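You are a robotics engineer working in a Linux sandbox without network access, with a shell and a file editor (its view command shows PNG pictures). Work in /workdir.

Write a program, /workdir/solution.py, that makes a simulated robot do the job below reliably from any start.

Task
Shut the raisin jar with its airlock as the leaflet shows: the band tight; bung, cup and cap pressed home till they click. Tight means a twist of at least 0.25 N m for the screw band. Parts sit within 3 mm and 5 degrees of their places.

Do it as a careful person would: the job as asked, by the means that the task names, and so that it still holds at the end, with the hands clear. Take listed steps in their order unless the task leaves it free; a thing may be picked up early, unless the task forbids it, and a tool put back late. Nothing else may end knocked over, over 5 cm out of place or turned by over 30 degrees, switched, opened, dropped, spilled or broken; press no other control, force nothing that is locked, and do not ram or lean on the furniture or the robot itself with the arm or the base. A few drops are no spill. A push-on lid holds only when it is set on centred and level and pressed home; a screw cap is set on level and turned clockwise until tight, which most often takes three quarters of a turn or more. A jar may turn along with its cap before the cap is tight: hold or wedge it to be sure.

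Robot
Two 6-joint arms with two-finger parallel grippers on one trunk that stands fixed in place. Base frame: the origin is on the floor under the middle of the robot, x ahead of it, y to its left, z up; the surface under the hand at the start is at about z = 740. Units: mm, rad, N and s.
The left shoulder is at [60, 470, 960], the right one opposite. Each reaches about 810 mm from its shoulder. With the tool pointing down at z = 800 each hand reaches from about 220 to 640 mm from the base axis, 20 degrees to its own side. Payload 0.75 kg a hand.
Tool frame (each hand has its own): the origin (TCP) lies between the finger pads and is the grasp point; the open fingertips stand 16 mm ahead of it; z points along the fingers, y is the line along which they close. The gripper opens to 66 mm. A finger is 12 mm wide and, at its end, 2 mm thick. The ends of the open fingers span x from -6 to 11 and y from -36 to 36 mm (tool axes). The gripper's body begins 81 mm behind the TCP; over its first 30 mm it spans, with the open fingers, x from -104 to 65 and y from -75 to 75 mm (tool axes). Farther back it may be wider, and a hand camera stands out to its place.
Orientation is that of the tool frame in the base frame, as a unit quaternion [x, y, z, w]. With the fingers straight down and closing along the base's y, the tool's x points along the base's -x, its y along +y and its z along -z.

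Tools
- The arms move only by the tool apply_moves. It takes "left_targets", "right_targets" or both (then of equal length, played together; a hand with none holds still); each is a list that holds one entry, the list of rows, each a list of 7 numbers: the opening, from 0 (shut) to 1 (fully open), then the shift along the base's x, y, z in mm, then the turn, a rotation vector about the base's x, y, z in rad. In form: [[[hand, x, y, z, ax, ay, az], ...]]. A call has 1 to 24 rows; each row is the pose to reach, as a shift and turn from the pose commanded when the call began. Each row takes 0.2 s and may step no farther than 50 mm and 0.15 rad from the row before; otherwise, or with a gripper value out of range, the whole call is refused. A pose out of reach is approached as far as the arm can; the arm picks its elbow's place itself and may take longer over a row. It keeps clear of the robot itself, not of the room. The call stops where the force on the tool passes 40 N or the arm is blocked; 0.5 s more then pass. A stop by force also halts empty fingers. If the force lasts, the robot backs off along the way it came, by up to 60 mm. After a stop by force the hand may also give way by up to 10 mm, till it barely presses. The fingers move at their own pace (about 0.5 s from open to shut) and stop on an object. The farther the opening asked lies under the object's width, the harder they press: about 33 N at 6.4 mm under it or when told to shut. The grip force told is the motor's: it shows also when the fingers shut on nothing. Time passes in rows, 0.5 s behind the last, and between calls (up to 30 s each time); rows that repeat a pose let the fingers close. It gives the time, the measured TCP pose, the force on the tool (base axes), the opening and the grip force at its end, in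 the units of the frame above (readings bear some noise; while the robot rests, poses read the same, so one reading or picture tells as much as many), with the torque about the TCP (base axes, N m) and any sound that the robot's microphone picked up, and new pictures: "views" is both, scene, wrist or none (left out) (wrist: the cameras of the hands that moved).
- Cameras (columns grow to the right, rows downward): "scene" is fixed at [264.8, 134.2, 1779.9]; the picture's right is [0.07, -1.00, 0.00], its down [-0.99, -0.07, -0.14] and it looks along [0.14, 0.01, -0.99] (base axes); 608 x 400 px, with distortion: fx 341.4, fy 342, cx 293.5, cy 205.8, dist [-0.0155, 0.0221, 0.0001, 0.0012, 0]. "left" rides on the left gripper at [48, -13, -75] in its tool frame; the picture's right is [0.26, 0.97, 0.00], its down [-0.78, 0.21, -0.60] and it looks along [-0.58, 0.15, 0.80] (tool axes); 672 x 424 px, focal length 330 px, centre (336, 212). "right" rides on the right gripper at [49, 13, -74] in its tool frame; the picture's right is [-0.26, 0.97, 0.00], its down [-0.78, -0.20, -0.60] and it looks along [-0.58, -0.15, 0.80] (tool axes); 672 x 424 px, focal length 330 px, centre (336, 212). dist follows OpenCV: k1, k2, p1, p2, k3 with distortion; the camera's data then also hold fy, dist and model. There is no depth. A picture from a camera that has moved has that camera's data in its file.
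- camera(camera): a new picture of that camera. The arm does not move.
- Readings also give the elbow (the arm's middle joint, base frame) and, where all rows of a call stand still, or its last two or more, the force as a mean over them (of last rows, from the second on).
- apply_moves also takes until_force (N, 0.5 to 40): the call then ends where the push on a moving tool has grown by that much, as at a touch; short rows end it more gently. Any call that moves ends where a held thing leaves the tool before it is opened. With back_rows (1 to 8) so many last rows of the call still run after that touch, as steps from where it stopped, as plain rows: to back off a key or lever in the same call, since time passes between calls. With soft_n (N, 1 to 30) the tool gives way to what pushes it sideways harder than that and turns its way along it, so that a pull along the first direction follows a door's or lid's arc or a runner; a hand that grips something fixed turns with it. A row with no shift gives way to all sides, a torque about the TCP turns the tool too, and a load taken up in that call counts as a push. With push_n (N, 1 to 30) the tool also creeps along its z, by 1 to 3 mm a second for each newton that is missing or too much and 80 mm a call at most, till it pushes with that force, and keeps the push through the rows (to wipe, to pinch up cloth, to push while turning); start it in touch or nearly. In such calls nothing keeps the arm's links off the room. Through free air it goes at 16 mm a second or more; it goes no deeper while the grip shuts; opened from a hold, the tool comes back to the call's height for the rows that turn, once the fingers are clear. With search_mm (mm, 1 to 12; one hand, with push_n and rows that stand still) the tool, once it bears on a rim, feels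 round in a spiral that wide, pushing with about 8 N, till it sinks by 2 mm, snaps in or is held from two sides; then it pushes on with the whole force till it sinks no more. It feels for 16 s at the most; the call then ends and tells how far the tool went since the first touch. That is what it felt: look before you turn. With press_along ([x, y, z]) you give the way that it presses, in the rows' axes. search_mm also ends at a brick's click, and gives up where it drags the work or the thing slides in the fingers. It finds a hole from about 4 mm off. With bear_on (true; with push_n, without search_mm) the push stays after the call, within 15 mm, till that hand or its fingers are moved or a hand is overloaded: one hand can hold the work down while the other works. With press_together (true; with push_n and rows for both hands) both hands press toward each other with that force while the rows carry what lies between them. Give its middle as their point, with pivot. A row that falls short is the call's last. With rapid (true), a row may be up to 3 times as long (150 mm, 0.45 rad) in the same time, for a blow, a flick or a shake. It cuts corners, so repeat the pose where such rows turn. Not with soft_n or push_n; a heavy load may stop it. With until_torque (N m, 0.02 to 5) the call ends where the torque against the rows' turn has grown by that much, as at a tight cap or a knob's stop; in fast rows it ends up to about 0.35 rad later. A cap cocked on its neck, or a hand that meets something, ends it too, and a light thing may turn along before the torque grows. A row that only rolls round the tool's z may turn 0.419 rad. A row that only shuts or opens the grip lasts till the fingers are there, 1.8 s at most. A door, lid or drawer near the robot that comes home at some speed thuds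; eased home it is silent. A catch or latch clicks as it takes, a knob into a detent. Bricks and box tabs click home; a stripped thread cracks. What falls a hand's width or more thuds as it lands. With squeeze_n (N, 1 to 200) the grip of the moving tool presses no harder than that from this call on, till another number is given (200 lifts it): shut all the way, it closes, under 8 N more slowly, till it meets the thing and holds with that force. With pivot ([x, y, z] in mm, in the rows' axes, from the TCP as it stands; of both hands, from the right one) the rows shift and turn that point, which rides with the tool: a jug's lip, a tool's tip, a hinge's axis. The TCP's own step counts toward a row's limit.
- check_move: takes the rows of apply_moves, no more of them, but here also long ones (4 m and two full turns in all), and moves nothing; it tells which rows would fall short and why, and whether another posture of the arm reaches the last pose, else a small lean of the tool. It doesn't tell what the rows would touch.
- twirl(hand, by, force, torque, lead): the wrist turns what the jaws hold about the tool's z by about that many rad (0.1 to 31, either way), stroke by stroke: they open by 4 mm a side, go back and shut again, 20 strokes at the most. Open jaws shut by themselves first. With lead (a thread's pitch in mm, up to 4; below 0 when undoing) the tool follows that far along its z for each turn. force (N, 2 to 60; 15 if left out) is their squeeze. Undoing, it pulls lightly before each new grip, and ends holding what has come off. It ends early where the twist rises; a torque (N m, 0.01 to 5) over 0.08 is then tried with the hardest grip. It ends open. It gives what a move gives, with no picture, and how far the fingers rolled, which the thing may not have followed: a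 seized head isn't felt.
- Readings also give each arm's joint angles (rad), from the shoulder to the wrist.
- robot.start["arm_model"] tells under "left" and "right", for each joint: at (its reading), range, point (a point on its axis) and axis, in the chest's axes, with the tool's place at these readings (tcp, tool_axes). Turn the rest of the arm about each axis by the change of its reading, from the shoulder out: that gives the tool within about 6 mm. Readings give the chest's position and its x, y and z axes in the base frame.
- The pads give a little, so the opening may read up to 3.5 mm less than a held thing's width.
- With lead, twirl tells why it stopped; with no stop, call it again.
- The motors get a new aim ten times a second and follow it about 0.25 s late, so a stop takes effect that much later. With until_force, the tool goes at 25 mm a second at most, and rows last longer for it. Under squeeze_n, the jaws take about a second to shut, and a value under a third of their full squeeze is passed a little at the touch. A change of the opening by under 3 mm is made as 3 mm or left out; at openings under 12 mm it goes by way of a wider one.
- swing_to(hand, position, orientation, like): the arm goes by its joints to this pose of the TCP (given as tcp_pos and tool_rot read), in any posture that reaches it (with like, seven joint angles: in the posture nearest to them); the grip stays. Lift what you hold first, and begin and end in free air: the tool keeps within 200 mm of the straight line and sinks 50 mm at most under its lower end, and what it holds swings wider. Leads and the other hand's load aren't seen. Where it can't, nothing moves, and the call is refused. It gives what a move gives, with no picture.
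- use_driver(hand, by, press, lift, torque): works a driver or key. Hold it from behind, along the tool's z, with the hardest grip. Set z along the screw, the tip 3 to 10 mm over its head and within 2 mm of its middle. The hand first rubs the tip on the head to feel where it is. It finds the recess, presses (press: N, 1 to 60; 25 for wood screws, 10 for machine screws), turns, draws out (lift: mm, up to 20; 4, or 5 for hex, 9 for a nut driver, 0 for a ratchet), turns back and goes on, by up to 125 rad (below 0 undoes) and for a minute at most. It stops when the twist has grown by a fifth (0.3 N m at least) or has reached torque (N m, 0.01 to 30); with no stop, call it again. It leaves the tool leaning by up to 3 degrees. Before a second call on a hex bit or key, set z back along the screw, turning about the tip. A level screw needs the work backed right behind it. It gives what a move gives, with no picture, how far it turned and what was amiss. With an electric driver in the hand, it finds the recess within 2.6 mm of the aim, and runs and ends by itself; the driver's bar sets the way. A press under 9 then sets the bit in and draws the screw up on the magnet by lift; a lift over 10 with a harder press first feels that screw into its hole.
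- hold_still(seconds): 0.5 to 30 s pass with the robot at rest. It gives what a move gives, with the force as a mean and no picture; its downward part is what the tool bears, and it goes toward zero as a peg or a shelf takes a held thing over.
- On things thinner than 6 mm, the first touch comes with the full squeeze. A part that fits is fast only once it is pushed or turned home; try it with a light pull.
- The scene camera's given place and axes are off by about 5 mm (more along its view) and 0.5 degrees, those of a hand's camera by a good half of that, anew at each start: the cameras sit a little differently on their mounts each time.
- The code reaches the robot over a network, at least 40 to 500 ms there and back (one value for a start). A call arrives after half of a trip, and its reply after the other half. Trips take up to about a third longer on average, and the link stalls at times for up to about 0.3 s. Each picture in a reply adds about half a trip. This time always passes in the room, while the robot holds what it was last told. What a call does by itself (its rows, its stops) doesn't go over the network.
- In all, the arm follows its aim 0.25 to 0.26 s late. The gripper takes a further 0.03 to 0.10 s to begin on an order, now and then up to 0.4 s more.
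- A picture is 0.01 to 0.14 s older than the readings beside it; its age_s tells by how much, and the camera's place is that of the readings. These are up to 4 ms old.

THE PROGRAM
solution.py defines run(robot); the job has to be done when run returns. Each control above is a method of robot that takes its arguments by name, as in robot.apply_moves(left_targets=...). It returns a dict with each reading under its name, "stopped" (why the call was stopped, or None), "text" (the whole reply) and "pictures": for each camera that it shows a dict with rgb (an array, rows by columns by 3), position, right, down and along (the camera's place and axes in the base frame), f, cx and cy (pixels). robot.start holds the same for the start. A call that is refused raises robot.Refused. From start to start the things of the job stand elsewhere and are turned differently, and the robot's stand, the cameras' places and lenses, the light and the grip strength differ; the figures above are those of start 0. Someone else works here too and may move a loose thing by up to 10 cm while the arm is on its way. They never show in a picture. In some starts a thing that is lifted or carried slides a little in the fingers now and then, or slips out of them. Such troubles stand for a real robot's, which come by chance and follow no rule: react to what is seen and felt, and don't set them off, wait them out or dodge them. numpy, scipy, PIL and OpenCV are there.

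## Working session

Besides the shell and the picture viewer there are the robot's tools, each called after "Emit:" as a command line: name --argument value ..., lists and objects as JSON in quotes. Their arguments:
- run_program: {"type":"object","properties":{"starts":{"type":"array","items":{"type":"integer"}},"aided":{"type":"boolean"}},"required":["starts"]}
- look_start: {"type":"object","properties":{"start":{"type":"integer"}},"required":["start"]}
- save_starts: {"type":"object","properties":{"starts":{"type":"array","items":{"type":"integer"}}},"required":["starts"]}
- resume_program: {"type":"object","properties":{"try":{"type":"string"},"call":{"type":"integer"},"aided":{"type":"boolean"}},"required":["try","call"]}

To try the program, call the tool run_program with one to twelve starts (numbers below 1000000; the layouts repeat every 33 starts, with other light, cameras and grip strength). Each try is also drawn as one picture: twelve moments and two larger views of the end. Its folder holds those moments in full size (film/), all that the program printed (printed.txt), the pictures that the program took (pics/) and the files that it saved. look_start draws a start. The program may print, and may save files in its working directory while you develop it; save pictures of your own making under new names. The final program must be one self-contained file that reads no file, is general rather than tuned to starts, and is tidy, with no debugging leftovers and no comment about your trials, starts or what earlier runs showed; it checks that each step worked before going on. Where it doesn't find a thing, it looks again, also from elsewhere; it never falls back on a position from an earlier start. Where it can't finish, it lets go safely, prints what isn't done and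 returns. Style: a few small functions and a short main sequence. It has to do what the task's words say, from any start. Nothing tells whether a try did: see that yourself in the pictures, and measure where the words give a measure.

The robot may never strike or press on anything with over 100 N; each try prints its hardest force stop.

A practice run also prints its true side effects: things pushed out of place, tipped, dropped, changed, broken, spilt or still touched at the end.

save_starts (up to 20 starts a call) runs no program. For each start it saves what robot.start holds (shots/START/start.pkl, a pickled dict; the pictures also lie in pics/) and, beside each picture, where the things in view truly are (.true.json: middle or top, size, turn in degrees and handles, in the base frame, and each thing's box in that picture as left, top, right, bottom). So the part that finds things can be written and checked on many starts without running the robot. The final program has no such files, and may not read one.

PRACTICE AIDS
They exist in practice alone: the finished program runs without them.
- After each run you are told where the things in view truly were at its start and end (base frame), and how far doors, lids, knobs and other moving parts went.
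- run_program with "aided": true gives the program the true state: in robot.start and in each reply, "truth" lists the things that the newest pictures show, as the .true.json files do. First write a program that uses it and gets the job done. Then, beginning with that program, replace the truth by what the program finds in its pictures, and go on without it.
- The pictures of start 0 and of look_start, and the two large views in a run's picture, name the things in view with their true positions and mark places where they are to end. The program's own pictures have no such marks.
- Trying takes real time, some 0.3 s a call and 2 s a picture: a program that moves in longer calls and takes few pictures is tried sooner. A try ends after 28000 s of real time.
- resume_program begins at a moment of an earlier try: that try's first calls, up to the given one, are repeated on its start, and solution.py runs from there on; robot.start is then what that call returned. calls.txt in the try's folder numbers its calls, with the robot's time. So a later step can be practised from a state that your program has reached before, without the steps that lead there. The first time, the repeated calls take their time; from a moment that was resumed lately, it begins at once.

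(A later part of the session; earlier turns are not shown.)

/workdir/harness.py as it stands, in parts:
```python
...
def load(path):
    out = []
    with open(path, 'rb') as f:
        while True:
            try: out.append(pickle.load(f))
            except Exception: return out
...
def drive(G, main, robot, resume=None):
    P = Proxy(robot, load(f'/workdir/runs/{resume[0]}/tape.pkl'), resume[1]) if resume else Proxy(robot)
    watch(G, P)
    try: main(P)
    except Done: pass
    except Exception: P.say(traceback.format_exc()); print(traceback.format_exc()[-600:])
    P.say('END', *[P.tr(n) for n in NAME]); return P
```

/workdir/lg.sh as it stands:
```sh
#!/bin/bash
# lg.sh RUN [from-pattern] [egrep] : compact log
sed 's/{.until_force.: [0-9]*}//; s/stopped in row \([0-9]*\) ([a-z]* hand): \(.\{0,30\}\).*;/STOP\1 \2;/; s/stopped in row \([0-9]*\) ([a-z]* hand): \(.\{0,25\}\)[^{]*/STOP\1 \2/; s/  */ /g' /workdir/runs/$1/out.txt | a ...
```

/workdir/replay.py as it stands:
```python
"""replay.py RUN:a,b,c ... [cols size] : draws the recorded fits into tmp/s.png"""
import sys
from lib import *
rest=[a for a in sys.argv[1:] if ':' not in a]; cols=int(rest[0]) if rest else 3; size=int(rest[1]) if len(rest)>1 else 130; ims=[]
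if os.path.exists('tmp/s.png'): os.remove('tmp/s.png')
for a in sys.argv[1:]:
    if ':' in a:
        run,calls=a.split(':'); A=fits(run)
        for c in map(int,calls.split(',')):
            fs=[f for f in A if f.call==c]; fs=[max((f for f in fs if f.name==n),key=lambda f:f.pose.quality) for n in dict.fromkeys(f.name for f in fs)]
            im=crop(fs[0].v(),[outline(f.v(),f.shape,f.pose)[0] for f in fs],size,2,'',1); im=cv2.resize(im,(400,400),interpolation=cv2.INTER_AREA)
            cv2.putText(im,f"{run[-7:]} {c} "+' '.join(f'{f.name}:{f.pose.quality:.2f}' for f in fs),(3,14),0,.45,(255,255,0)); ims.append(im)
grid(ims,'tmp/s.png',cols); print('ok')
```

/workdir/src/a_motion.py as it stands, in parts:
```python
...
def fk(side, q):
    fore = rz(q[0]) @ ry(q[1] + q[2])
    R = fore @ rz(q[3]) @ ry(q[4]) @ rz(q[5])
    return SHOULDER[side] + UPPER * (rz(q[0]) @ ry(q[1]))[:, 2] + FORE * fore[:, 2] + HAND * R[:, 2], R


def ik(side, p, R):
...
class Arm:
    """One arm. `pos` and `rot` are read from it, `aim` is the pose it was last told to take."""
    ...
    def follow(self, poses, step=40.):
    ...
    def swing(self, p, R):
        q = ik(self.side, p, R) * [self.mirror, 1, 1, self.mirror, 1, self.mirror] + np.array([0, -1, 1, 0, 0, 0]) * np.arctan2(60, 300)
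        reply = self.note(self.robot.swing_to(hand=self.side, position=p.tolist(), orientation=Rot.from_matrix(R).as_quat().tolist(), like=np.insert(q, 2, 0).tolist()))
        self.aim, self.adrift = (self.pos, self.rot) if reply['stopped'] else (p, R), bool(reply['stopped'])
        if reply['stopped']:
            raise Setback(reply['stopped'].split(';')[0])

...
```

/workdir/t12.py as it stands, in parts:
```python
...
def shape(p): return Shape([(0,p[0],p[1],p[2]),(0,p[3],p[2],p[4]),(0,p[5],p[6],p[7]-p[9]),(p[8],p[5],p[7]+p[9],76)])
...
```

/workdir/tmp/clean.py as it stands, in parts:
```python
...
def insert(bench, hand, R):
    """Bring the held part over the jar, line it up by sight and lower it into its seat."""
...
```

View /workdir/tmp/s.png

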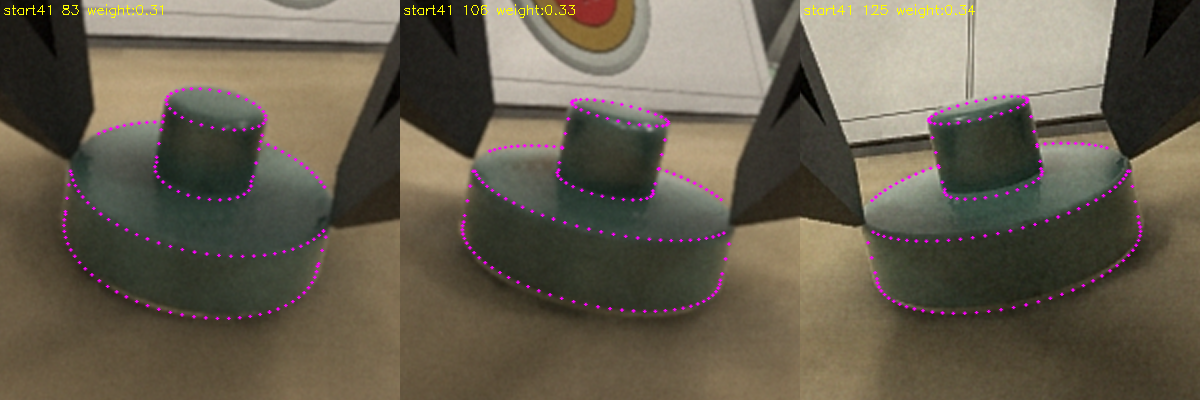

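```bash
cd /workdir && W=190 ./lg.sh 026_start43 "PICK cup" "PICK|SETBACK|site|fit jar|fit cup r4|held|SET_" | head -60; cat runs/026_start43/printed.txt | head -20; grep -n -i "swing" runs/026_start43/calls.txt | tail -22 | cut -c1-250
```

```text
[391] PICK cup 48 right q [0.34, 0.81, 1.57, 0.41, 0.74, 1.51] tilt 16 yz 0 skew 0
[397] fit cup r4 [ 464.9 -333.9 755.5] d [-1.2 3.2 -2.3] ax [-0.25, 0.97, -0.08] q0.41 <cup 461,-295 z740-772 yaw-77 tilt90>
[399] fit cup r4 [ 465.7 -334. 755.5] d [ 0.8 -0.1 -0.1] ax [-0.25, 0.97, -0.07] q0.42 <cup 461,-295 z740-772 yaw-77 tilt90>
[404] held [-41.6 0. -3.6] [55.4 -0. 14.8] 30.4
[412] fit cup r4.0 [ 391.8 -183.1 916.8] d [-0.5 -0.6 -0. ] ax [-2.5 6. ] q0.45 <cup 405,-198 z928-1008 yaw-122 tilt7>
[412] fit jar r15 [ 377.4 -197.2 860.3] d [-16. -8.6 -0.9] ax [-2.7 5.6] q0.19 <jar 397,-195 z740-858 yaw-13 tilt0>
[412] SETBACK the jar is not where it was
[439] PICK cup 48 right q [0.38, 0.79, 1.56, -0.0, 0.79, 2.06] tilt 0 yz 0 skew 0
[446] fit cup r4 [ 460.5 -378.5 760.3] d [-1.8 1.8 -3. ] ax [0.13, 0.99, -0.08] q0.47 <cup 464,-336 z736-776 yaw172 tilt90>
[448] fit cup r4 [ 460.3 -378.3 760.3] d [-0.2 0.2 -0.1] ax [0.13, 0.99, -0.08] q0.49 <cup 464,-336 z736-776 yaw172 tilt90>
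[454] held [-45.3 0. 9. ] [57.3 0. -0.5] 30.4
[460] fit cup r4.0 [ 393.7 -186.8 911.4] d [ 3.4 -2.5 -2.7] ax [-5.9 7.8] q0.38 <cup 383,-201 z893-974 yaw35 tilt8>
[460] fit jar r15 [ 419.5 -180.8 863.8] d [26.1 7.7 2.6] ax [-3.6 3.6] q0.19 <jar 397,-195 z740-858 yaw-13 tilt0>
[460] SETBACK the jar is not where it was
[479] PICK cup 48 right q [0.35, 0.77, 1.61, 0.19, 0.71, 1.89] tilt 8 yz 0 skew 0
[485] fit cup r4 [ 455.5 -359.3 757.8] d [-0.9 3.5 -1.5] ax [0.1, 0.99, -0.09] q0.49 <cup 461,-319 z736-776 yaw173 tilt91>
[488] fit cup r4 [ 455.6 -359.5 757.5] d [ 0.1 -0.2 -0.3] ax [0.1, 0.99, -0.08] q0.41 <cup 461,-319 z736-776 yaw173 tilt91>
[494] held [-42.2 0. 2.2] [56.8 -0. 7.3] 30.4
[515] PICK cup 48 right q [0.32, 0.77, 1.64, 0.42, 0.65, 1.67] tilt 16 yz 0 skew 0
[521] fit cup r4 [ 451.5 -343.3 755.2] d [-0.9 3.2 -1.7] ax [0.1, 0.99, -0.08] q0.42 <cup 460,-305 z736-776 yaw173 tilt91>
[524] fit cup r4 [ 451.7 -343. 754.9] d [ 0.2 0.4 -0.3] ax [0.1, 0.99, -0.08] q0.43 <cup 460,-305 z736-776 yaw173 tilt91>
[530] held [-41.2 0. -5.4] [55.3 -0. 15.1] 30.4
[550] PICK cup 48 right q [0.35, 0.78, 1.61, 0.41, 0.66, 1.71] tilt 16 yz 0 skew 0
[557] fit cup r4 [ 452.8 -332.9 755.4] d [-0.4 3.6 -1.9] ax [0.11, 0.99, -0.08] q0.40 <cup 462,-295 z736-776 yaw172 tilt91>
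[559] fit cup r4 [ 453. -333.2 755.3] d [ 0.2 -0.3 -0.1] ax [0.11, 0.99, -0.08] q0.44 <cup 462,-295 z736-776 yaw172 tilt91>
[564] held [-39.7 0. -3.9] [55.4 -0. 14.6] 30.4
[584] PICK cup 48 right q [0.34, 0.86, 1.47, 0.42, 0.87, 1.76] tilt 18 yz -9 skew 0
[591] fit cup r4 [ 454.6 -324.6 755.4] d [-0.7 3.2 -1.8] ax [0.12, 0.99, -0.08] q0.42 <cup 464,-283 z737-775 yaw172 tilt90>
[594] fit cup r4 [ 454.8 -324. 755.1] d [ 0.2 0.6 -0.2] ax [0.12, 0.99, -0.08] q0.45 <cup 464,-283 z737-775 yaw172 tilt90>
[600] held [-41.4 0. -4.5] [55.2 -0. 15.3] 31.0
[608] fit cup r4.0 [ 395.5 -182.6 917.6] d [ 0.1 -0. 0.1] ax [-3.4 5.7] q0.49 <cup 407,-195 z930-1010 yaw154 tilt7>
[608] fit jar r15 [ 381.7 -201.6 860.3] d [-14.7 -13. -0.9] ax [-3. 5.5] q0.19 <jar 397,-195 z740-858 yaw-13 tilt0>
[608] SETBACK the jar is not where it was
the jar is not where it was
it found no way there; nothing moved
it found no way there; nothing moved
the jar is not where it was
it found no way there; nothing moved
it found no way there; nothing moved
it found no way there; nothing moved
the jar is not where it was
Not done: cup, bell, cap
1:1 2.4 s swing_to
3:3 5.3 s swing_to
45:45 69.5 s swing_to
53:53 88.9 s swing_to
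93:93 154.0 s swing_to
119:119 202.3 s swing_to
153:153 257.4 s swing_to
181:181 306.4 s swing_to
226:226 376.7 s swing_to
323:323 547.8 s swing_to
368:368 620.2 s swing_to
390:390 656.3 s swing_to
408:408 695.4 s swing_to
436:436 747.6 s swing_to
476:476 836.2 s swing_to
511:511 906.3 s swing_to
545:545 976.3 s swing_to
578:578 1045.3 s swing_to
599:599 1089.8 s swing_to
607:607 1111.7 s swing_to
621:621 1139.8 s swing_to
```

```bash
cd /workdir && python replay.py 026_start43:412,460,608 3 260; W=190 ./lg.sh 026_start43 "PRESS_HOME bung" "survey|fit jar|DOWN|fit bung r15" | head -12; cat tp.py; python tp.py 026_start43 404 416
```

```text
ok
[374] fit bung r15 [ 404.9 -206.6 868.3] d [ 8.9 -18.8 -1.4] ax [-2.6 5.3] q0.65 <bung 397,-196 z868-887 yaw99 tilt0>
[374] DOWN bung tilt 0.3 q0.65 z125.2 <bung 397,-196 z868-887 yaw99 tilt0> <jar 397,-195 z740-858 yaw-13 tilt0>
[391] survey jar:0.76(10) cup:0.63(31) bell:0.94(12) cap:0.90(14) block:0.84(13) <jar 397,-195 z740-858 yaw-13 tilt0> <band 397,-195 z846-867 yaw104 tilt0> <bung 397,-196 z867-886 yaw99 tilt
[412] fit jar r15 [ 377.4 -197.2 860.3] d [-16. -8.6 -0.9] ax [-2.7 5.6] q0.19 <jar 397,-195 z740-858 yaw-13 tilt0>
[439] survey jar:0.88(10) cup:0.52(33) bell:0.93(12) cap:0.89(14) block:0.85(13) <jar 397,-195 z740-858 yaw-13 tilt0> <band 397,-195 z846-867 yaw104 tilt0> <bung 397,-196 z867-886 yaw99 tilt
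[460] fit jar r15 [ 419.5 -180.8 863.8] d [26.1 7.7 2.6] ax [-3.6 3.6] q0.19 <jar 397,-195 z740-858 yaw-13 tilt0>
[479] survey jar:0.87(10) cup:2.00(28) bell:0.94(12) cap:0.90(14) block:0.84(13) <jar 397,-195 z740-858 yaw-13 tilt0> <band 397,-195 z846-867 yaw104 tilt0> <bung 397,-196 z867-886 yaw99 tilt
[515] survey jar:0.88(9) cup:2.00(29) bell:0.93(12) cap:0.89(14) block:0.83(13) <jar 397,-195 z740-858 yaw-13 tilt0> <band 397,-195 z846-867 yaw104 tilt0> <bung 397,-196 z867-886 yaw99 tilt0
[550] survey jar:0.83(9) cup:2.00(31) bell:0.94(12) cap:0.90(14) block:0.84(13) <jar 397,-195 z740-858 yaw-13 tilt0> <band 397,-195 z846-867 yaw104 tilt0> <bung 397,-196 z867-886 yaw99 tilt0
[584] survey jar:0.82(9) cup:2.00(28) bell:0.93(12) cap:0.89(14) block:0.84(13) <jar 397,-195 z740-858 yaw-13 tilt0> <band 397,-195 z846-867 yaw104 tilt0> <bung 397,-196 z867-886 yaw99 tilt0
[608] fit jar r15 [ 381.7 -201.6 860.3] d [-14.7 -13. -0.9] ax [-3. 5.5] q0.19 <jar 397,-195 z740-858 yaw-13 tilt0>
import sys,harness,numpy as np
run=sys.argv[1]; a,b=map(int,sys.argv[2:4]); T=harness.load(f'runs/{run}/tape.pkl')
for i in range(a,min(b+1,len(T))):
    n,k,r=T[i]; s=k.get('hand') or ('left' if 'left_targets' in k else 'right' if 'right_targets' in k else k.get('camera'))
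    if s not in('left','right') or 'time_s' not in r: print(i,n,s); continue
    rows=k.get(s+'_targets'); print(i,n,s,'t',r['time_s'],r[s+'_tcp_pos'],'F',r[s+'_force'],'w',r[s+'_gripper_width'],'q',r[s+'_joint angles'],rows and (len(rows[0]),np.round(rows[0][-1],2).tolist()),{x:y for x,y in k.items() if 'targets' not in x and x not in('hand','camera','position','orientation','like')},r.get('stopped') or '',r.get('heard') or '')
404 apply_moves right t 683.6 [451.8, -292.4, 758.9] F [-2.0, -1.2, 3.2] w 30.4 q [0.335, 0.611, 0.0, 1.768, 0.281, 0.782, 1.464] (1, [0.0, 0.0, 0.0, 0.0, 0.0, 0.0, 0.0]) {'squeeze_n': 15}  
405 apply_moves right t 685.1 [445.6, -288.6, 793.5] F [-1.4, -1.8, -4.1] w 30.4 q [0.347, 0.532, 0.0, 1.763, 0.258, 0.88, 1.508] (4, [0.0, -1.0, 4.62, 44.75, 0.0, 0.0, 0.0]) {}  
406 apply_moves right t 690.7 [567.4, -313.6, 1006.9] F [7.9, 3.6, 1.5] w 30.4 q [0.34, 0.26, 0.0, 1.503, -0.148, 0.846, 0.611] (24, [0.0, 113.04, -31.94, 213.97, -0.4, -0.71, 1.05]) {}  
407 apply_moves right t 694.0 [609.0, -303.6, 1015.6] F [9.5, 5.0, -0.7] w 30.4 q [0.328, 0.243, 0.0, 1.703, -0.417, 0.241, -0.215] (13, [0.0, 41.58, 9.98, 11.94, -0.66, -0.52, 0.79]) {}  
408 swing_to right t 695.4 [599.7, -266.0, 1029.4] F [7.9, 4.1, -1.6] w 30.4 q [0.318, 0.23, 0.0, 1.845, -0.625, -0.213, -0.852] None {}  
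409 apply_moves right t 701.0 [422.2, -183.9, 1046.0] F [6.7, 2.6, -3.1] w 30.4 q [0.297, 0.199, 0.0, 2.183, -1.072, -1.279, -2.339] (24, [0.0, -178.12, 82.19, 9.58, -0.8, -1.48, 0.78]) {}  
410 apply_moves right t 702.9 [386.7, -184.3, 969.5] F [-0.8, -0.5, 2.5] w 30.4 q [0.293, 0.438, 0.0, 2.246, -1.115, -1.536, -2.782] (6, [0.0, -33.63, 0.04, -84.62, 0.01, -0.19, 0.1]) {}  
411 apply_moves right t 704.8 [388.3, -185.7, 957.4] F [1.3, -0.6, 2.7] w 30.4 q [0.288, 0.482, 0.0, 2.241, -1.114, -1.555, -2.833] (6, [0.0, -0.95, 1.99, -12.97, 0.0, -0.0, 0.01]) {}  
412 camera right
413 apply_moves right t 708.1 [386.2, -181.9, 994.5] F [5.2, 0.7, -4.6] w 30.4 q [0.302, 0.354, 0.0, 2.255, -1.107, -1.494, -2.716] (4, [0.0, -2.27, 4.14, 44.75, 0.0, 0.0, 0.0]) {}  
414 apply_moves right t 713.6 [578.9, -248.7, 1074.5] F [-6.2, -4.1, -0.8] w 30.4 q [0.314, 0.159, 0.0, 1.904, -0.67, -0.417, -1.127] (24, [0.0, 195.99, -65.58, 83.77, 0.62, 1.44, -0.64]) {}  
415 apply_moves right t 714.9 [592.4, -263.6, 1072.8] F [-7.1, -2.7, -1.6] w 30.4 q [0.314, 0.164, 0.0, 1.859, -0.611, -0.281, -0.92] (3, [0.0, 14.57, -14.72, -2.19, 0.17, 0.17, -0.13]) {}  
416 apply_moves right t 716.7 [596.3, -258.5, 1104.4] F [0.6, -1.5, -3.7] w 30.4 q [0.325, 0.138, 0.0, 1.765, -1.012, -0.175, -0.496] (4, [0.0, -0.74, 4.67, 44.75, 0.0, 0.0, 0.0]) {}  
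```

View /workdir/tmp/s.png

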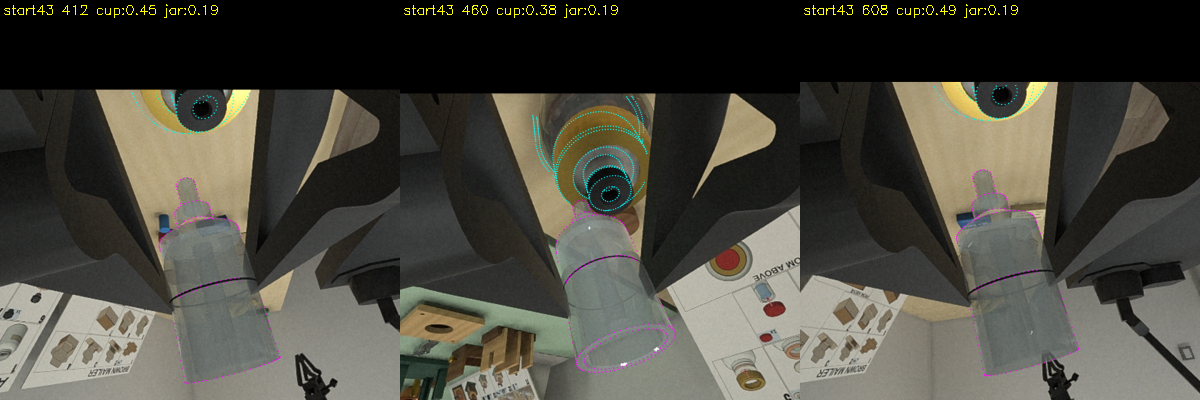

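```bash
cd /workdir && sed -n 414,424p runs/026_start43/calls.txt; python tp.py 026_start43 416 424 | cut -c1-230; python tp.py 026_start43 494 503 | cut -c1-230; cat runs/026_start53/printed.txt | head; cat tmp/v5.py
```

```text
414 713.6 s apply_moves
415 714.9 s apply_moves
416 716.7 s apply_moves
417 717.6 s apply_moves
418 719.3 s apply_moves
419 724.5 s apply_moves
420 725.4 s apply_moves
421 727.3 s apply_moves
422 728.4 s apply_moves
423 729.5 s apply_moves
424 730.7 s apply_moves
416 apply_moves right t 716.7 [596.3, -258.5, 1104.4] F [0.6, -1.5, -3.7] w 30.4 q [0.325, 0.138, 0.0, 1.765, -1.012, -0.175, -0.496] (4, [0.0, -0.74, 4.67, 44.75, 0.0, 0.0, 0.0]) {}  
417 apply_moves right t 717.6 [596.6, -258.3, 1105.4] F [0.8, -1.1, -3.9] w 30.4 q [0.325, 0.138, 0.0, 1.763, -1.019, -0.173, -0.494] (1, [0.0, -0.0, 0.0, 0.0, 0.0, -0.0, 0.0]) {}  
418 apply_moves right t 719.3 [597.7, -253.9, 1150.3] F [0.6, 0.3, -2.1] w 30.4 q [0.335, 0.108, 0.0, 1.646, -1.948, -0.147, 0.456] (4, [0.0, -0.77, 4.66, 44.75, 0.0, 0.0, 0.0]) {}  
419 apply_moves right t 724.5 [527.4, -220.9, 996.2] F [0.6, 1.3, 3.6] w 30.4 q [0.335, 0.241, 0.0, 1.655, -2.47, -0.721, 3.047] (24, [0.0, -76.89, 24.89, -194.04, 1.48, 1.65, -1.17]) {}  
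420 apply_moves right t 725.4 [526.4, -222.0, 994.0] F [1.8, 1.4, 3.6] w 30.4 q [0.332, 0.243, 0.0, 1.658, -2.47, -0.723, 3.061] (14, [0.0, -56.79, -48.24, -178.65, -0.07, 0.82, -1.06]) {}  
421 apply_moves right t 727.3 [529.3, -223.9, 979.3] F [1.5, 0.5, 2.7] w 30.4 q [0.328, 0.258, 0.0, 1.691, -2.426, -0.674, 3.007] (6, [0.0, 0.5, 2.59, -14.07, 0.0, -0.01, -0.0]) {}  
422 apply_moves right t 728.4 [528.9, -223.1, 973.8] F [1.5, 0.8, 2.7] w 30.4 q [0.328, 0.267, 0.0, 1.698, -2.41, -0.665, 2.995] (2, [0.0, 0.17, -0.61, -5.97, 0.0, 0.0, 0.0]) {}  
423 apply_moves right t 729.5 [528.6, -222.8, 968.9] F [0.8, 0.9, 3.9] w 30.4 q [0.328, 0.272, 0.0, 1.707, -2.395, -0.656, 2.972] (2, [0.0, 0.43, -1.22, -5.27, 0.0, 0.0, 0.0]) {}  
424 apply_moves right t 730.7 [527.7, -222.8, 963.7] F [0.4, 1.1, 2.9] w 30.4 q [0.328, 0.279, 0.0, 1.716, -2.381, -0.649, 2.953] (2, [0.0, 0.63, -1.56, -4.68, 0.0, 0.0, 0.0]) {}  
494 apply_moves right t 872.7 [568.4, -330.4, 1023.3] F [7.1, 3.8, 1.2] w 30.4 q [0.347, 0.246, 0.0, 1.475, -0.272, 0.909, 0.967] (24, [0.0, 105.14, -28.99, 228.64, -0.43, -0.54, 1.11]) {}  
495 apply_moves right t 876.4 [613.3, -313.4, 1039.9] F [9.3, 4.9, 0.0] w 30.4 q [0.325, 0.216, 0.0, 1.677, -0.545, 0.279, -0.002] (15, [0.0, 43.84, 17.76, 18.49, -0.79, -0.45, 0.92]) {}  
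496 apply_moves right t 878.1 [612.5, -314.7, 1076.2] F [-1.0, 0.0, -4.8] w 30.4 q [0.326, 0.185, 0.0, 1.588, -0.389, 0.401, -0.164] (4, [0.0, -0.3, 4.72, 44.75, 0.0, 0.0, 0.0]) {}  
497 apply_moves right t 883.7 [523.4, -312.9, 930.8] F [1.8, -0.3, 2.8] w 30.4 q [0.335, 0.284, 0.0, 1.676, -0.028, 0.824, 1.255] (24, [0.0, -89.92, 0.63, -169.11, 1.05, 0.72, -1.28]) {}  
498 apply_moves right t 887.2 [457.2, -303.8, 801.3] F [1.7, 0.0, 2.0] w 30.4 q [0.34, 0.489, 0.0, 1.799, 0.171, 0.806, 1.913] (14, [0.0, -65.86, 9.51, -130.86, 0.18, 0.41, -0.73]) {}  
499 apply_moves right t 889.2 [457.9, -300.8, 789.6] F [0.2, -0.3, 1.9] w 30.4 q [0.342, 0.515, 0.0, 1.805, 0.185, 0.768, 1.89] (6, [0.0, 2.07, 3.25, -10.69, 0.01, -0.01, 0.0]) {}  
500 apply_moves right t 890.3 [458.2, -301.3, 784.3] F [2.0, -0.7, 2.3] w 30.4 q [0.342, 0.527, 0.0, 1.806, 0.185, 0.754, 1.89] (2, [0.0, 0.12, -0.62, -5.97, 0.0, 0.0, 0.0]) {}  
501 apply_moves right t 891.4 [457.5, -301.5, 779.1] F [2.2, 0.2, 3.0] w 30.4 q [0.342, 0.538, 0.0, 1.812, 0.188, 0.738, 1.89] (2, [0.0, 0.01, -0.57, -5.3, 0.0, 0.0, 0.0]) {}  
502 apply_moves right t 892.5 [456.6, -301.7, 773.6] F [-0.1, -0.6, 2.5] w 30.4 q [0.342, 0.55, 0.0, 1.812, 0.19, 0.73, 1.885] (2, [0.0, 0.41, -0.73, -5.12, 0.0, 0.0, 0.0]) {}  
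503 apply_moves right t 893.7 [455.7, -302.0, 767.0] F [-2.8, -1.0, 2.8] w 30.4 q [0.342, 0.565, 0.0, 1.812, 0.194, 0.719, 1.878] (2, [0.0, 0.92, -0.94, -5.39, 0.0, 0.0, 0.0]) {}  
the band is not where it seemed to be
it found no way there; nothing moved
it found no way there; nothing moved
it found no way there; nothing moved
it found no way there; nothing moved
it found no way there; nothing moved
it found no way there; nothing moved
import sys; sys.path.insert(0,'/workdir')
import harness, numpy as np
run=sys.argv[1]; G={}; exec(open('old/clean_025.py').read(),G)
L=open(f'runs/{run}/out.txt').read().splitlines(); n=int([l for l in L if 'PICK cup' in l][-1 if len(sys.argv)<3 else int(sys.argv[2])].split(']')[0][1:])
T=harness.load(f'runs/{run}/tape.pkl'); print(len(T),n)
tr=G['travel']
def travel(hand,p,R,posts):
    if hand.held and hand.held[0]=='cup':
        ik,cl=G['ik'],G['clearance']; print('from',hand.aim[0],ik(hand.side,*hand.aim).round(2).tolist(),'to',p,ik(hand.side,p,R).round(2).tolist())
        for z in range(810,1100,50):
            path=G['sweep'](hand.side,G['raised'](hand.side,*hand.aim,z),G['raised'](hand.side,p,R,z)); c=[cl(hand.side,*q,66,posts) for q in path]
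            print(z,len(path),round(min(c)),np.argmin(c),round(c[0]),round(c[-1]),round(min(q[0][2] for q in path)),ik(hand.side,*path[-1]).round(2).tolist())
        raise harness.Done
    tr(hand,p,R,posts)
G['travel']=travel
harness.drive(G,G['run'],None,(run,10000))
```

```bash
cd /workdir && ls runs/026_start43/film | head -20; python - <<'E'
import cv2,glob,numpy as np
a=cv2.imread(sorted(glob.glob('runs/026_start43/film/*'))[8]); b=cv2.imread(sorted(glob.glob('runs/026_start53/film/*'))[7]); print(a.shape)
cv2.imwrite('tmp/s.png',cv2.resize(np.hstack([a,b]),None,fx=1200/2/a.shape[1],fy=1200/2/a.shape[1]))
E
python - <<'E'
import sys; sys.path.insert(0,'/workdir')
import harness, numpy as np
for run in ('026_start43','026_start53','026_start42','026_start45','026_start49','026_start50','026_start51','026_start54'):
    T=harness.load(f'runs/{run}/tape.pkl')
    for i,(n,k,r) in enumerate(T):
        for s in ('left','right'):
            if i>3 and s+'_joint angles' in r and s+'_joint angles' in T[i-1][2] and (s+'_targets' in k or k.get('hand')==s):
                q0=T[i-1][2][s+'_joint angles']; q=r[s+'_joint angles']
                if abs(q0[5])<.42 and abs(T[i-1][2][s+'_gripper_width']-30)<2: print(run[-2:],i,n[:5],s,np.round(T[i-1][2][s+'_tcp_pos']),np.round(q0[4:],2),'->',np.round(r[s+'_tcp_pos']),np.round(q[4:],2))
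E
```

```text
00_0s.png
01_43s.png
02_89s.png
03_162s.png
04_239s.png
05_341s.png
06_493s.png
07_608s.png
08_694s.png
09_836s.png
10_976s.png
11_1140s.png
(400, 640, 3)
43 408 swing right [ 609. -304. 1016.] [-0.4  0.2 -0.2] -> [ 600. -266. 1029.] [-0.6 -0.2 -0.8]
43 409 apply right [ 600. -266. 1029.] [-0.6 -0.2 -0.8] -> [ 422. -184. 1046.] [-1.1 -1.3 -2.3]
43 415 apply right [ 579. -249. 1074.] [-0.7 -0.4 -1.1] -> [ 592. -264. 1073.] [-0.6 -0.3 -0.9]
43 416 apply right [ 592. -264. 1073.] [-0.6 -0.3 -0.9] -> [ 596. -258. 1104.] [-1.  -0.2 -0.5]
43 417 apply right [ 596. -258. 1104.] [-1.  -0.2 -0.5] -> [ 597. -258. 1105.] [-1.  -0.2 -0.5]
43 418 apply right [ 597. -258. 1105.] [-1.  -0.2 -0.5] -> [ 598. -254. 1150.] [-1.9 -0.1  0.5]
43 419 apply right [ 598. -254. 1150.] [-1.9 -0.1  0.5] -> [ 527. -221.  996.] [-2.5 -0.7  3. ]
43 496 apply right [ 613. -313. 1040.] [-0.6  0.3 -0. ] -> [ 612. -315. 1076.] [-0.4  0.4 -0.2]
43 497 apply right [ 612. -315. 1076.] [-0.4  0.4 -0.2] -> [ 523. -313.  931.] [-0.   0.8  1.2]
43 531 apply right [ 618. -308. 1059.] [-0.5  0.2  0. ] -> [ 619. -309. 1096.] [-0.3  0.4 -0.1]
43 532 apply right [ 619. -309. 1096.] [-0.3  0.4 -0.1] -> [ 515. -301.  943.] [0.1 0.8 1.3]
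43 564 apply right [ 610. -303. 1026.] [-0.4  0.3  0.1] -> [ 610. -304. 1061.] [-0.3  0.4 -0. ]
43 565 apply right [ 610. -304. 1061.] [-0.3  0.4 -0. ] -> [ 504. -293.  968.] [0.1 1.  1.5]
43 599 swing right [ 646. -302. 1026.] [-0.5  0.2  0. ] -> [ 636. -262. 1042.] [-0.7 -0.2 -0.6]
43 600 apply right [ 636. -262. 1042.] [-0.7 -0.2 -0.6] -> [ 450. -179. 1047.] [-1.2 -1.3 -2.1]
43 607 swing right [ 635. -272. 1084.] [-0.7 -0.2 -0.6] -> [ 646. -312. 1063.] [-0.4  0.2  0.1]
43 608 apply right [ 646. -312. 1063.] [-0.4  0.2  0.1] -> [ 532. -292. 1043.] [0.1 1.3 1.5]
53 430 apply right [511.   7. 997.] [-0.4  0.3 -1.2] -> [ 512.    8. 1035.] [-0.2  0.4 -1.3]
53 431 apply right [ 512.    8. 1035.] [-0.2  0.4 -1.3] -> [500. -44. 881.] [-0.1  1.1  0.1]
53 468 apply right [516.   7. 995.] [-0.3  0.3 -1.2] -> [ 517.    8. 1032.] [-0.2  0.4 -1.3]
53 469 apply right [ 517.    8. 1032.] [-0.2  0.4 -1.3] -> [497. -47. 880.] [-0.1  1.1  0.1]
53 501 apply right [508.  10. 996.] [-0.4  0.2 -1.2] -> [ 508.   12. 1032.] [-0.2  0.4 -1.3]
53 502 apply right [ 508.   12. 1032.] [-0.2  0.4 -1.3] -> [497. -41. 896.] [-0.1  1.1  0.1]
53 533 apply right [508.  11. 996.] [-0.3  0.3 -1.2] -> [ 509.   13. 1034.] [-0.2  0.4 -1.3]
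53 534 apply right [ 509.   13. 1034.] [-0.2  0.4 -1.3] -> [499. -35. 896.] [-0.1  1.1  0.1]
53 564 apply right [503.  16. 980.] [-0.5  0.3 -1.2] -> [ 504.   18. 1016.] [-0.3  0.4 -1.4]
53 565 apply right [ 504.   18. 1016.] [-0.3  0.4 -1.4] -> [492. -30. 934.] [-0.2  1.1  0. ]
53 598 apply right [510.  17. 997.] [-0.3  0.3 -1.2] -> [ 510.   18. 1033.] [-0.2  0.4 -1.3]
53 599 apply right [ 510.   18. 1033.] [-0.2  0.4 -1.3] -> [490. -25. 932.] [-0.1  1.2  0.1]
53 633 swing right [502.  21. 997.] [-0.4  0.2 -1.2] -> [ 439.   44. 1005.] [-0.5 -0.3 -2. ]
53 634 apply right [ 439.   44. 1005.] [-0.5 -0.3 -2. ] -> [357.  41. 969.] [-0.6 -0.8 -2.8]
42 418 apply left [ 506. -117.  982.] [-0.3  0.3 -1.6] -> [ 506. -118. 1005.] [-0.2  0.4 -1.7]
42 419 apply left [ 506. -118. 1005.] [-0.2  0.4 -1.7] -> [494.  11. 839.] [-0.1  1.1 -0.2]
42 453 swing left [ 501. -123.  982.] [-0.3  0.3 -1.7] -> [ 438. -179.  995.] [-0.4 -0.2 -2.5]
42 454 apply left [ 438. -179.  995.] [-0.4 -0.2 -2.5] -> [ 410. -191.  962.] [-0.4 -0.5 -2.8]
45 388 swing right [324. -33. 966.] [0.3 0.3 2.7] -> [363. -31. 975.] [ 0.5 -0.2  2.7]
45 389 apply right [363. -31. 975.] [ 0.5 -0.2  2.7] -> [ 406. -104.  972.] [ 0.6 -1.1  2.8]
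49 547 swing left [ 393.  -94. 1032.] [0.6 0.2 1.6] -> [ 388.  -86. 1040.] [ 0.7 -0.3  1.9]
49 548 apply left [ 388.  -86. 1040.] [ 0.7 -0.3  1.9] -> [338.  71. 962.] [ 1.  -1.6  2.7]
50 458 swing right [398.  78. 984.] [0.4 0.3 1.9] -> [411. 141. 992.] [ 0.6 -0.3  2.3]
50 459 apply right [411. 141. 992.] [ 0.6 -0.3  2.3] -> [416. 152. 963.] [ 0.6 -0.6  2.6]
51 470 apply right [510.  63. 988.] [0.3 0.3 2. ] -> [506.  69. 990.] [0.3 0.2 2. ]
51 471 swing right [506.  69. 990.] [0.3 0.2 2. ] -> [473.  91. 997.] [ 0.4 -0.2  2.4]
51 472 apply right [473.  91. 997.] [ 0.4 -0.2  2.4] -> [442.  85. 966.] [ 0.4 -0.7  2.9]
54 484 swing right [ 419. -111.  971.] [0.4 0.3 2.6] -> [ 460. -105.  982.] [ 0.5 -0.2  2.6]
54 485 apply right [ 460. -105.  982.] [ 0.5 -0.2  2.6] -> [ 491. -175.  969.] [ 0.7 -1.1  2.7]
```

View /workdir/tmp/s.png

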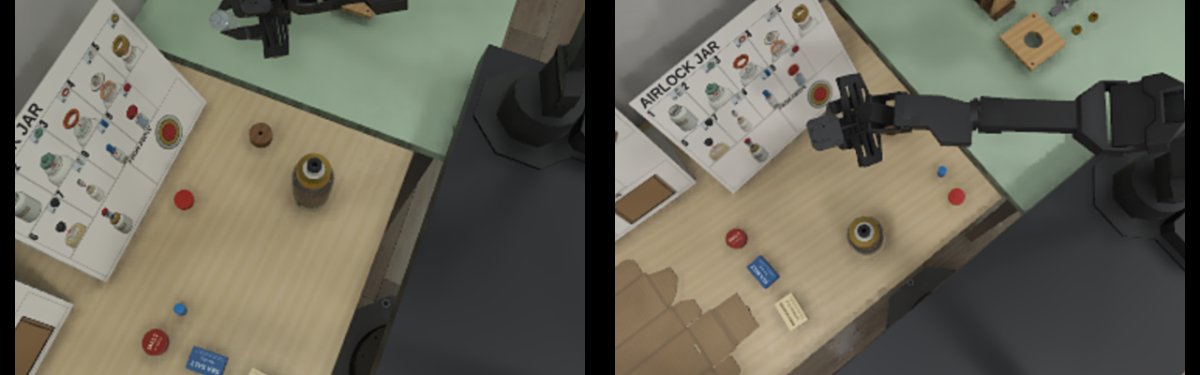

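```bash
cd /workdir && cp solution.py tmp/keep_solution.py && cat src/a_motion.py > solution.py && cat >> solution.py <<'E'

def run(robot):
    a = Arm(robot, 'right'); q0 = ik('right', a.pos, a.rot); print(q0.round(2)); home = fk('right', q0); out = []
    def go(pose):
        try: a.swing(*pose); return '+'
        except robot.Refused as e: return '-' + ('' if 'no way' in str(e) else str(e)[:40])
    for d3, d5, d1 in ((0, 0, 0), (-.15, -.8, 0), (-.15, -.8, .15)):
        row = []
        for t in (-.1, -.17, -.22, -.28, -.35, -.5, -.8):
            q = q0 + [0, -d1, 2 * d1, d3, 0, d5]; q[4] = t
            r = go(fk('right', q))
            if r == '+':
                r += f'{ik("right", a.pos, a.rot)[4]:.2f}'
                for i in range(4):
                    b = go(fk('right', q0 + [0, 0, 0, 0, .1 * i, 0])); r += b
                    if b == '+': break
                a.follow([home])
            row.append(f'{t}:{r}')
        print(d3, d5, d1, *row)
E
sed -n 428,430p runs/026_start53/calls.txt
```

```text
428 706.7 s apply_moves
429 709.9 s apply_moves
430 711.4 s apply_moves
```

Emit:
resume_program --try "026_start53" --call 429 --aided true

```text
start 53: the program ran to its end; ended at 791 s after 63 calls; force stops 0; side effects: none; picture: runs/027_start53/film.png
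truly, at the start (base frame, mm): raisin jar middle [372.0, 38.0, 799.0], turned -40.0 degrees; stoneware weight middle [345.0, 147.0, 752.0], turned 76.0 degrees; jar seal middle [362.0, -104.0, 745.0], turned 19.0 degrees; lid disc middle [524.0, 90.0, 750.0], turned -152.0 degrees; airlock bell middle [371.0, -189.0, 755.0], turned 156.0 degrees; screw band middle [461.0, -174.0, 750.0], turned -84.0 degrees; bored bung middle [461.0, 212.0, 749.0], turned 3.0 degrees; airlock cup middle [488.0, -73.0, 756.0], turned -1.0 degrees; vent cap middle [304.0, -179.0, 746.0], turned 16.0 degrees; dried starter pack middle [335.0, 275.0, 748.0], turned -4.0 degrees; salt pack middle [445.0, 275.0, 748.0], turned 5.0 degrees; malt tin middle [545.0, 280.0, 748.0], turned -90.0 degrees; brown mailer right inner wall middle [401.0, 379.0, 741.0], turned to -0.0 degrees (shut 90.0, open 0.0); brown mailer right wall top middle [401.0, 412.0, 741.0], turned to -0.0 degrees (shut 90.0, open 0.0); brown mailer right outer wall middle [401.0, 446.0, 741.0], turned to -0.0 degrees (shut 90.0, open 0.0); brown mailer right front ear middle [320.0, 458.0, 741.0], turned to -0.0 degrees (shut 90.0, open 0.0)
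truly, at the end (base frame, mm): raisin jar middle [356.0, 46.0, 799.0], turned -106.0 degrees; stoneware weight middle [356.0, 44.0, 844.0], turned -18.0 degrees; jar seal middle [356.0, 46.0, 857.0], turned -68.0 degrees; lid disc middle [355.0, 46.0, 866.0], turned 131.0 degrees; airlock bell middle [371.0, -189.0, 755.0], turned 156.0 degrees; screw band middle [356.0, 46.0, 857.0], turned 50.0 degrees; bored bung middle [355.0, 46.0, 876.0], turned 4.0 degrees; airlock cup middle [612.0, 73.0, 756.0], turned -62.0 degrees; vent cap middle [304.0, -179.0, 746.0], turned 16.0 degrees; brown mailer front wall middle [319.0, 570.0, 741.0], turned to 0.0 degrees (shut 90.0, open 0.0); airlock block middle [540.0, -170.0, 750.0], turned -90.0 degrees; leaflet middle [759.0, 30.0, 873.0], turned -84.0 degrees; brown mailer middle [401.0, 570.0, 741.0], turned -90.0 degrees; brown mailer right front ear middle [320.0, 458.0, 741.0], turned to -0.0 degrees (shut 90.0, open 0.0); brown mailer left front ear middle [320.0, 683.0, 741.0], turned to -0.0 degrees (shut 90.0, open 0.0); brown mailer right outer wall middle [401.0, 446.0, 741.0], turned to -0.0 degrees (shut 90.0, open 0.0)
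truly, parts that move: brown mailer right inner wall turns from 90 (shut) to 0 (open) degrees: -0 at the start, -0 to -0 on the way, -0 at the end; brown mailer right wall top turns from 90 (shut) to 0 (open) degrees: -0 at the start, -0 to -0 on the way, -0 at the end; brown mailer right outer wall turns from 90 (shut) to 0 (open) degrees: -0 at the start, -0 to -0 on the way, -0 at the end; brown mailer right front ear turns from 90 (shut) to 0 (open) degrees: -0 at the start, -0 to -0 on the way, -0 at the end; brown mailer front wall turns from 90 (shut) to 0 (open) degrees: 0 at the start, 0 to 0 on the way, 0 at the end; brown mailer back wall turns from 90 (shut) to 0 (open) degrees: -0 at the start, -0 to -0 on the way, -0 at the end; brown mailer right back ear turns from 90 (shut) to 0 (open) degrees: 0 at the start, 0 to 0 on the way, 0 at the end; brown mailer left front ear turns from 90 (shut) to 0 (open) degrees: -0 at the start, -0 to -0 on the way, -0 at the end
[ 0.84  0.71  1.16 -0.36  0.26 -1.19]
0 0 0 -0.1:+-0.09+ -0.17:+-0.16+ -0.22:+-0.20+ -0.28:+-0.27+ -0.35:+-0.34+ -0.5:+-0.49+ -0.8:+-0.79+
-0.15 -0.8 0 -0.1:+-0.10+ -0.17:+-0.16+ -0.22:+-0.21+ -0.28:+-0.27+ -0.35:+-0.34+ -0.5:+-0.49+ -0.8:+-0.79+
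-0.15 -0.8 0.15 -0.1:+-0.09+ -0.17:+-0.16+ -0.22:+-0.21+ -0.28:+-0.28+ -0.35:+-0.34+ -0.5:+-0.49+ -0.8:+-0.79+
```

```bash
cd /workdir && cat > tmp/v7.py <<'E'
import sys; sys.path.insert(0,'/workdir')
import harness, numpy as np, pickle
run=sys.argv[1]; G={}; exec(open('tmp/clean.py').read(),G)
sw=G['Arm'].swing
def swing(h,p,R):
    if h.held:
        print('at',G['ik'](h.side,h.pos,h.rot).round(2).tolist(),'to',p,G['ik'](h.side,p,R).round(2).tolist()); pickle.dump((p,R),open('tmp/target.pkl','wb')); raise harness.Done
    sw(h,p,R)
G['Arm'].swing=swing
P=harness.drive(G,G['run'],None,(run,10000)); print(P.n)
E
time python tmp/v7.py 026_start53
```

```text
the band is not where it seemed to be
at [0.84, 0.71, 1.16, -0.37, 0.26, -1.19] to [ 443.3   37.4 1030.7] [0.88, 0.61, 1.43, -0.52, -0.25, -1.97]
429
real	1m50.267s
user	1m52.546s
sys	0m3.642s
```

```bash
cd /workdir && cat src/a_motion.py > solution.py && cat >> solution.py <<'E'

def run(robot):
    a = Arm(robot, 'right'); a.opening = 0; q0 = ik('right', a.pos, a.rot); home = fk('right', q0)
    def go(pose):
        try: a.swing(*pose); return '+'
        except robot.Refused as e: return '-' + ('' if 'no way' in str(e) else str(e)[:40])
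    T = np.array([0.88, 0.61, 1.43, -0.52, -0.25, -1.97])
    for name, qs in dict(same=[T] * 3, pitch=[np.r_[T[:4], t, T[5]] for t in (-.1, -.17, -.35, -.5)], only=[np.r_[q0[:4], t, q0[5]] for t in (-.1, -.17, -.25, -.35, -.5)],
                         nofore=[np.r_[T[:3], q0[3], T[4:]]], noroll=[np.r_[T[:5], q0[5]]], noarm=[np.r_[q0[:3], T[3:]]]).items():
        row = []
        for q in qs:
            r = go(fk('right', q))
            if r == '+':
                r += f'{ik("right", a.pos, a.rot)[4]:.2f}'
                for i in range(4):
                    b = go(fk('right', q0 + [0, 0, 0, 0, .1 * i, 0])); r += b
                    if b == '+': break
                a.follow([home])
            row.append(r)
        print(name, *row, a.width)
E
```

```text
(no output)
```

Emit:
resume_program --try "026_start53" --call 429 --aided true

```text
start 53: the program ran to its end; ended at 736 s after 29 calls; force stops 0; side effects: yeast cup is still touched; picture: runs/028_start53/film.png
truly, at the start (base frame, mm): raisin jar middle [372.0, 38.0, 799.0], turned -40.0 degrees; stoneware weight middle [345.0, 147.0, 752.0], turned 76.0 degrees; jar seal middle [362.0, -104.0, 745.0], turned 19.0 degrees; lid disc middle [524.0, 90.0, 750.0], turned -152.0 degrees; airlock bell middle [371.0, -189.0, 755.0], turned 156.0 degrees; screw band middle [461.0, -174.0, 750.0], turned -84.0 degrees; bored bung middle [461.0, 212.0, 749.0], turned 3.0 degrees; airlock cup middle [488.0, -73.0, 756.0], turned -1.0 degrees; vent cap middle [304.0, -179.0, 746.0], turned 16.0 degrees; dried starter pack middle [335.0, 275.0, 748.0], turned -4.0 degrees; salt pack middle [445.0, 275.0, 748.0], turned 5.0 degrees; malt tin middle [545.0, 280.0, 748.0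], turned -90.0 degrees; brown mailer right inner wall middle [401.0, 379.0, 741.0], turned to -0.0 degrees (shut 90.0, open 0.0); brown mailer right wall top middle [401.0, 412.0, 741.0], turned to -0.0 degrees (shut 90.0, open 0.0); brown mailer right outer wall middle [401.0, 446.0, 741.0], turned to -0.0 degrees (shut 90.0, open 0.0); brown mailer right front ear middle [320.0, 458.0, 741.0], turned to -0.0 degrees (shut 90.0, open 0.0)
truly, at the end (base frame, mm): raisin jar middle [356.0, 46.0, 799.0], turned -106.0 degrees; lid disc middle [355.0, 46.0, 866.0], turned 131.0 degrees; airlock bell middle [371.0, -189.0, 755.0], turned 156.0 degrees; screw band middle [356.0, 46.0, 857.0], turned 50.0 degrees; bored bung middle [355.0, 46.0, 876.0], turned 4.0 degrees; airlock cup middle [496.0, 24.0, 983.0], turned -136.0 degrees; vent cap middle [304.0, -179.0, 746.0], turned 16.0 degrees; brown mailer front wall middle [319.0, 570.0, 741.0], turned to 0.0 degrees (shut 90.0, open 0.0); leaflet middle [759.0, 29.0, 873.0], turned -84.0 degrees; airlock block middle [540.0, -170.0, 750.0], turned -90.0 degrees; brown mailer middle [401.0, 570.0, 741.0], turned -90.0 degrees; brown mailer right front ear middle [320.0, 458.0, 741.0], turned to -0.0 degrees (shut 90.0, open 0.0); brown mailer left front ear middle [320.0, 683.0, 741.0], turned to -0.0 degrees (shut 90.0, open 0.0); brown mailer right outer wall middle [401.0, 446.0, 741.0], turned to -0.0 degrees (shut 90.0, open 0.0); brown mailer left outer wall middle [401.0, 694.0, 741.0], turned to -0.0 degrees (shut 90.0, open 0.0); brown mailer right wall top middle [401.0, 412.0, 741.0], turned to -0.0 degrees (shut 90.0, open 0.0)
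truly, parts that move: brown mailer right inner wall turns from 90 (shut) to 0 (open) degrees: -0 at the start, -0 to -0 on the way, -0 at the end; brown mailer right wall top turns from 90 (shut) to 0 (open) degrees: -0 at the start, -0 to -0 on the way, -0 at the end; brown mailer right outer wall turns from 90 (shut) to 0 (open) degrees: -0 at the start, -0 to -0 on the way, -0 at the end; brown mailer right front ear turns from 90 (shut) to 0 (open) degrees: -0 at the start, -0 to -0 on the way, -0 at the end; brown mailer front wall turns from 90 (shut) to 0 (open) degrees: 0 at the start, 0 to 0 on the way, 0 at the end; brown mailer left front ear turns from 90 (shut) to 0 (open) degrees: -0 at the start, -0 to -0 on the way, -0 at the end; brown mailer left outer wall turns from 90 (shut) to 0 (open) degrees: -0 at the start, -0 to -0 on the way, -0 at the end; brown mailer back wall turns from 90 (shut) to 0 (open) degrees: -0 at the start, -0 to -0 on the way, -0 at the end
same - - - 31.0
pitch - - - - 31.0
only +-0.09+ +-0.16+ +-0.24+ +-0.34+ +-0.49+ 30.9
nofore +-0.24+ 31.0
noroll +-0.24+ 31.0
noarm - 31.0
```

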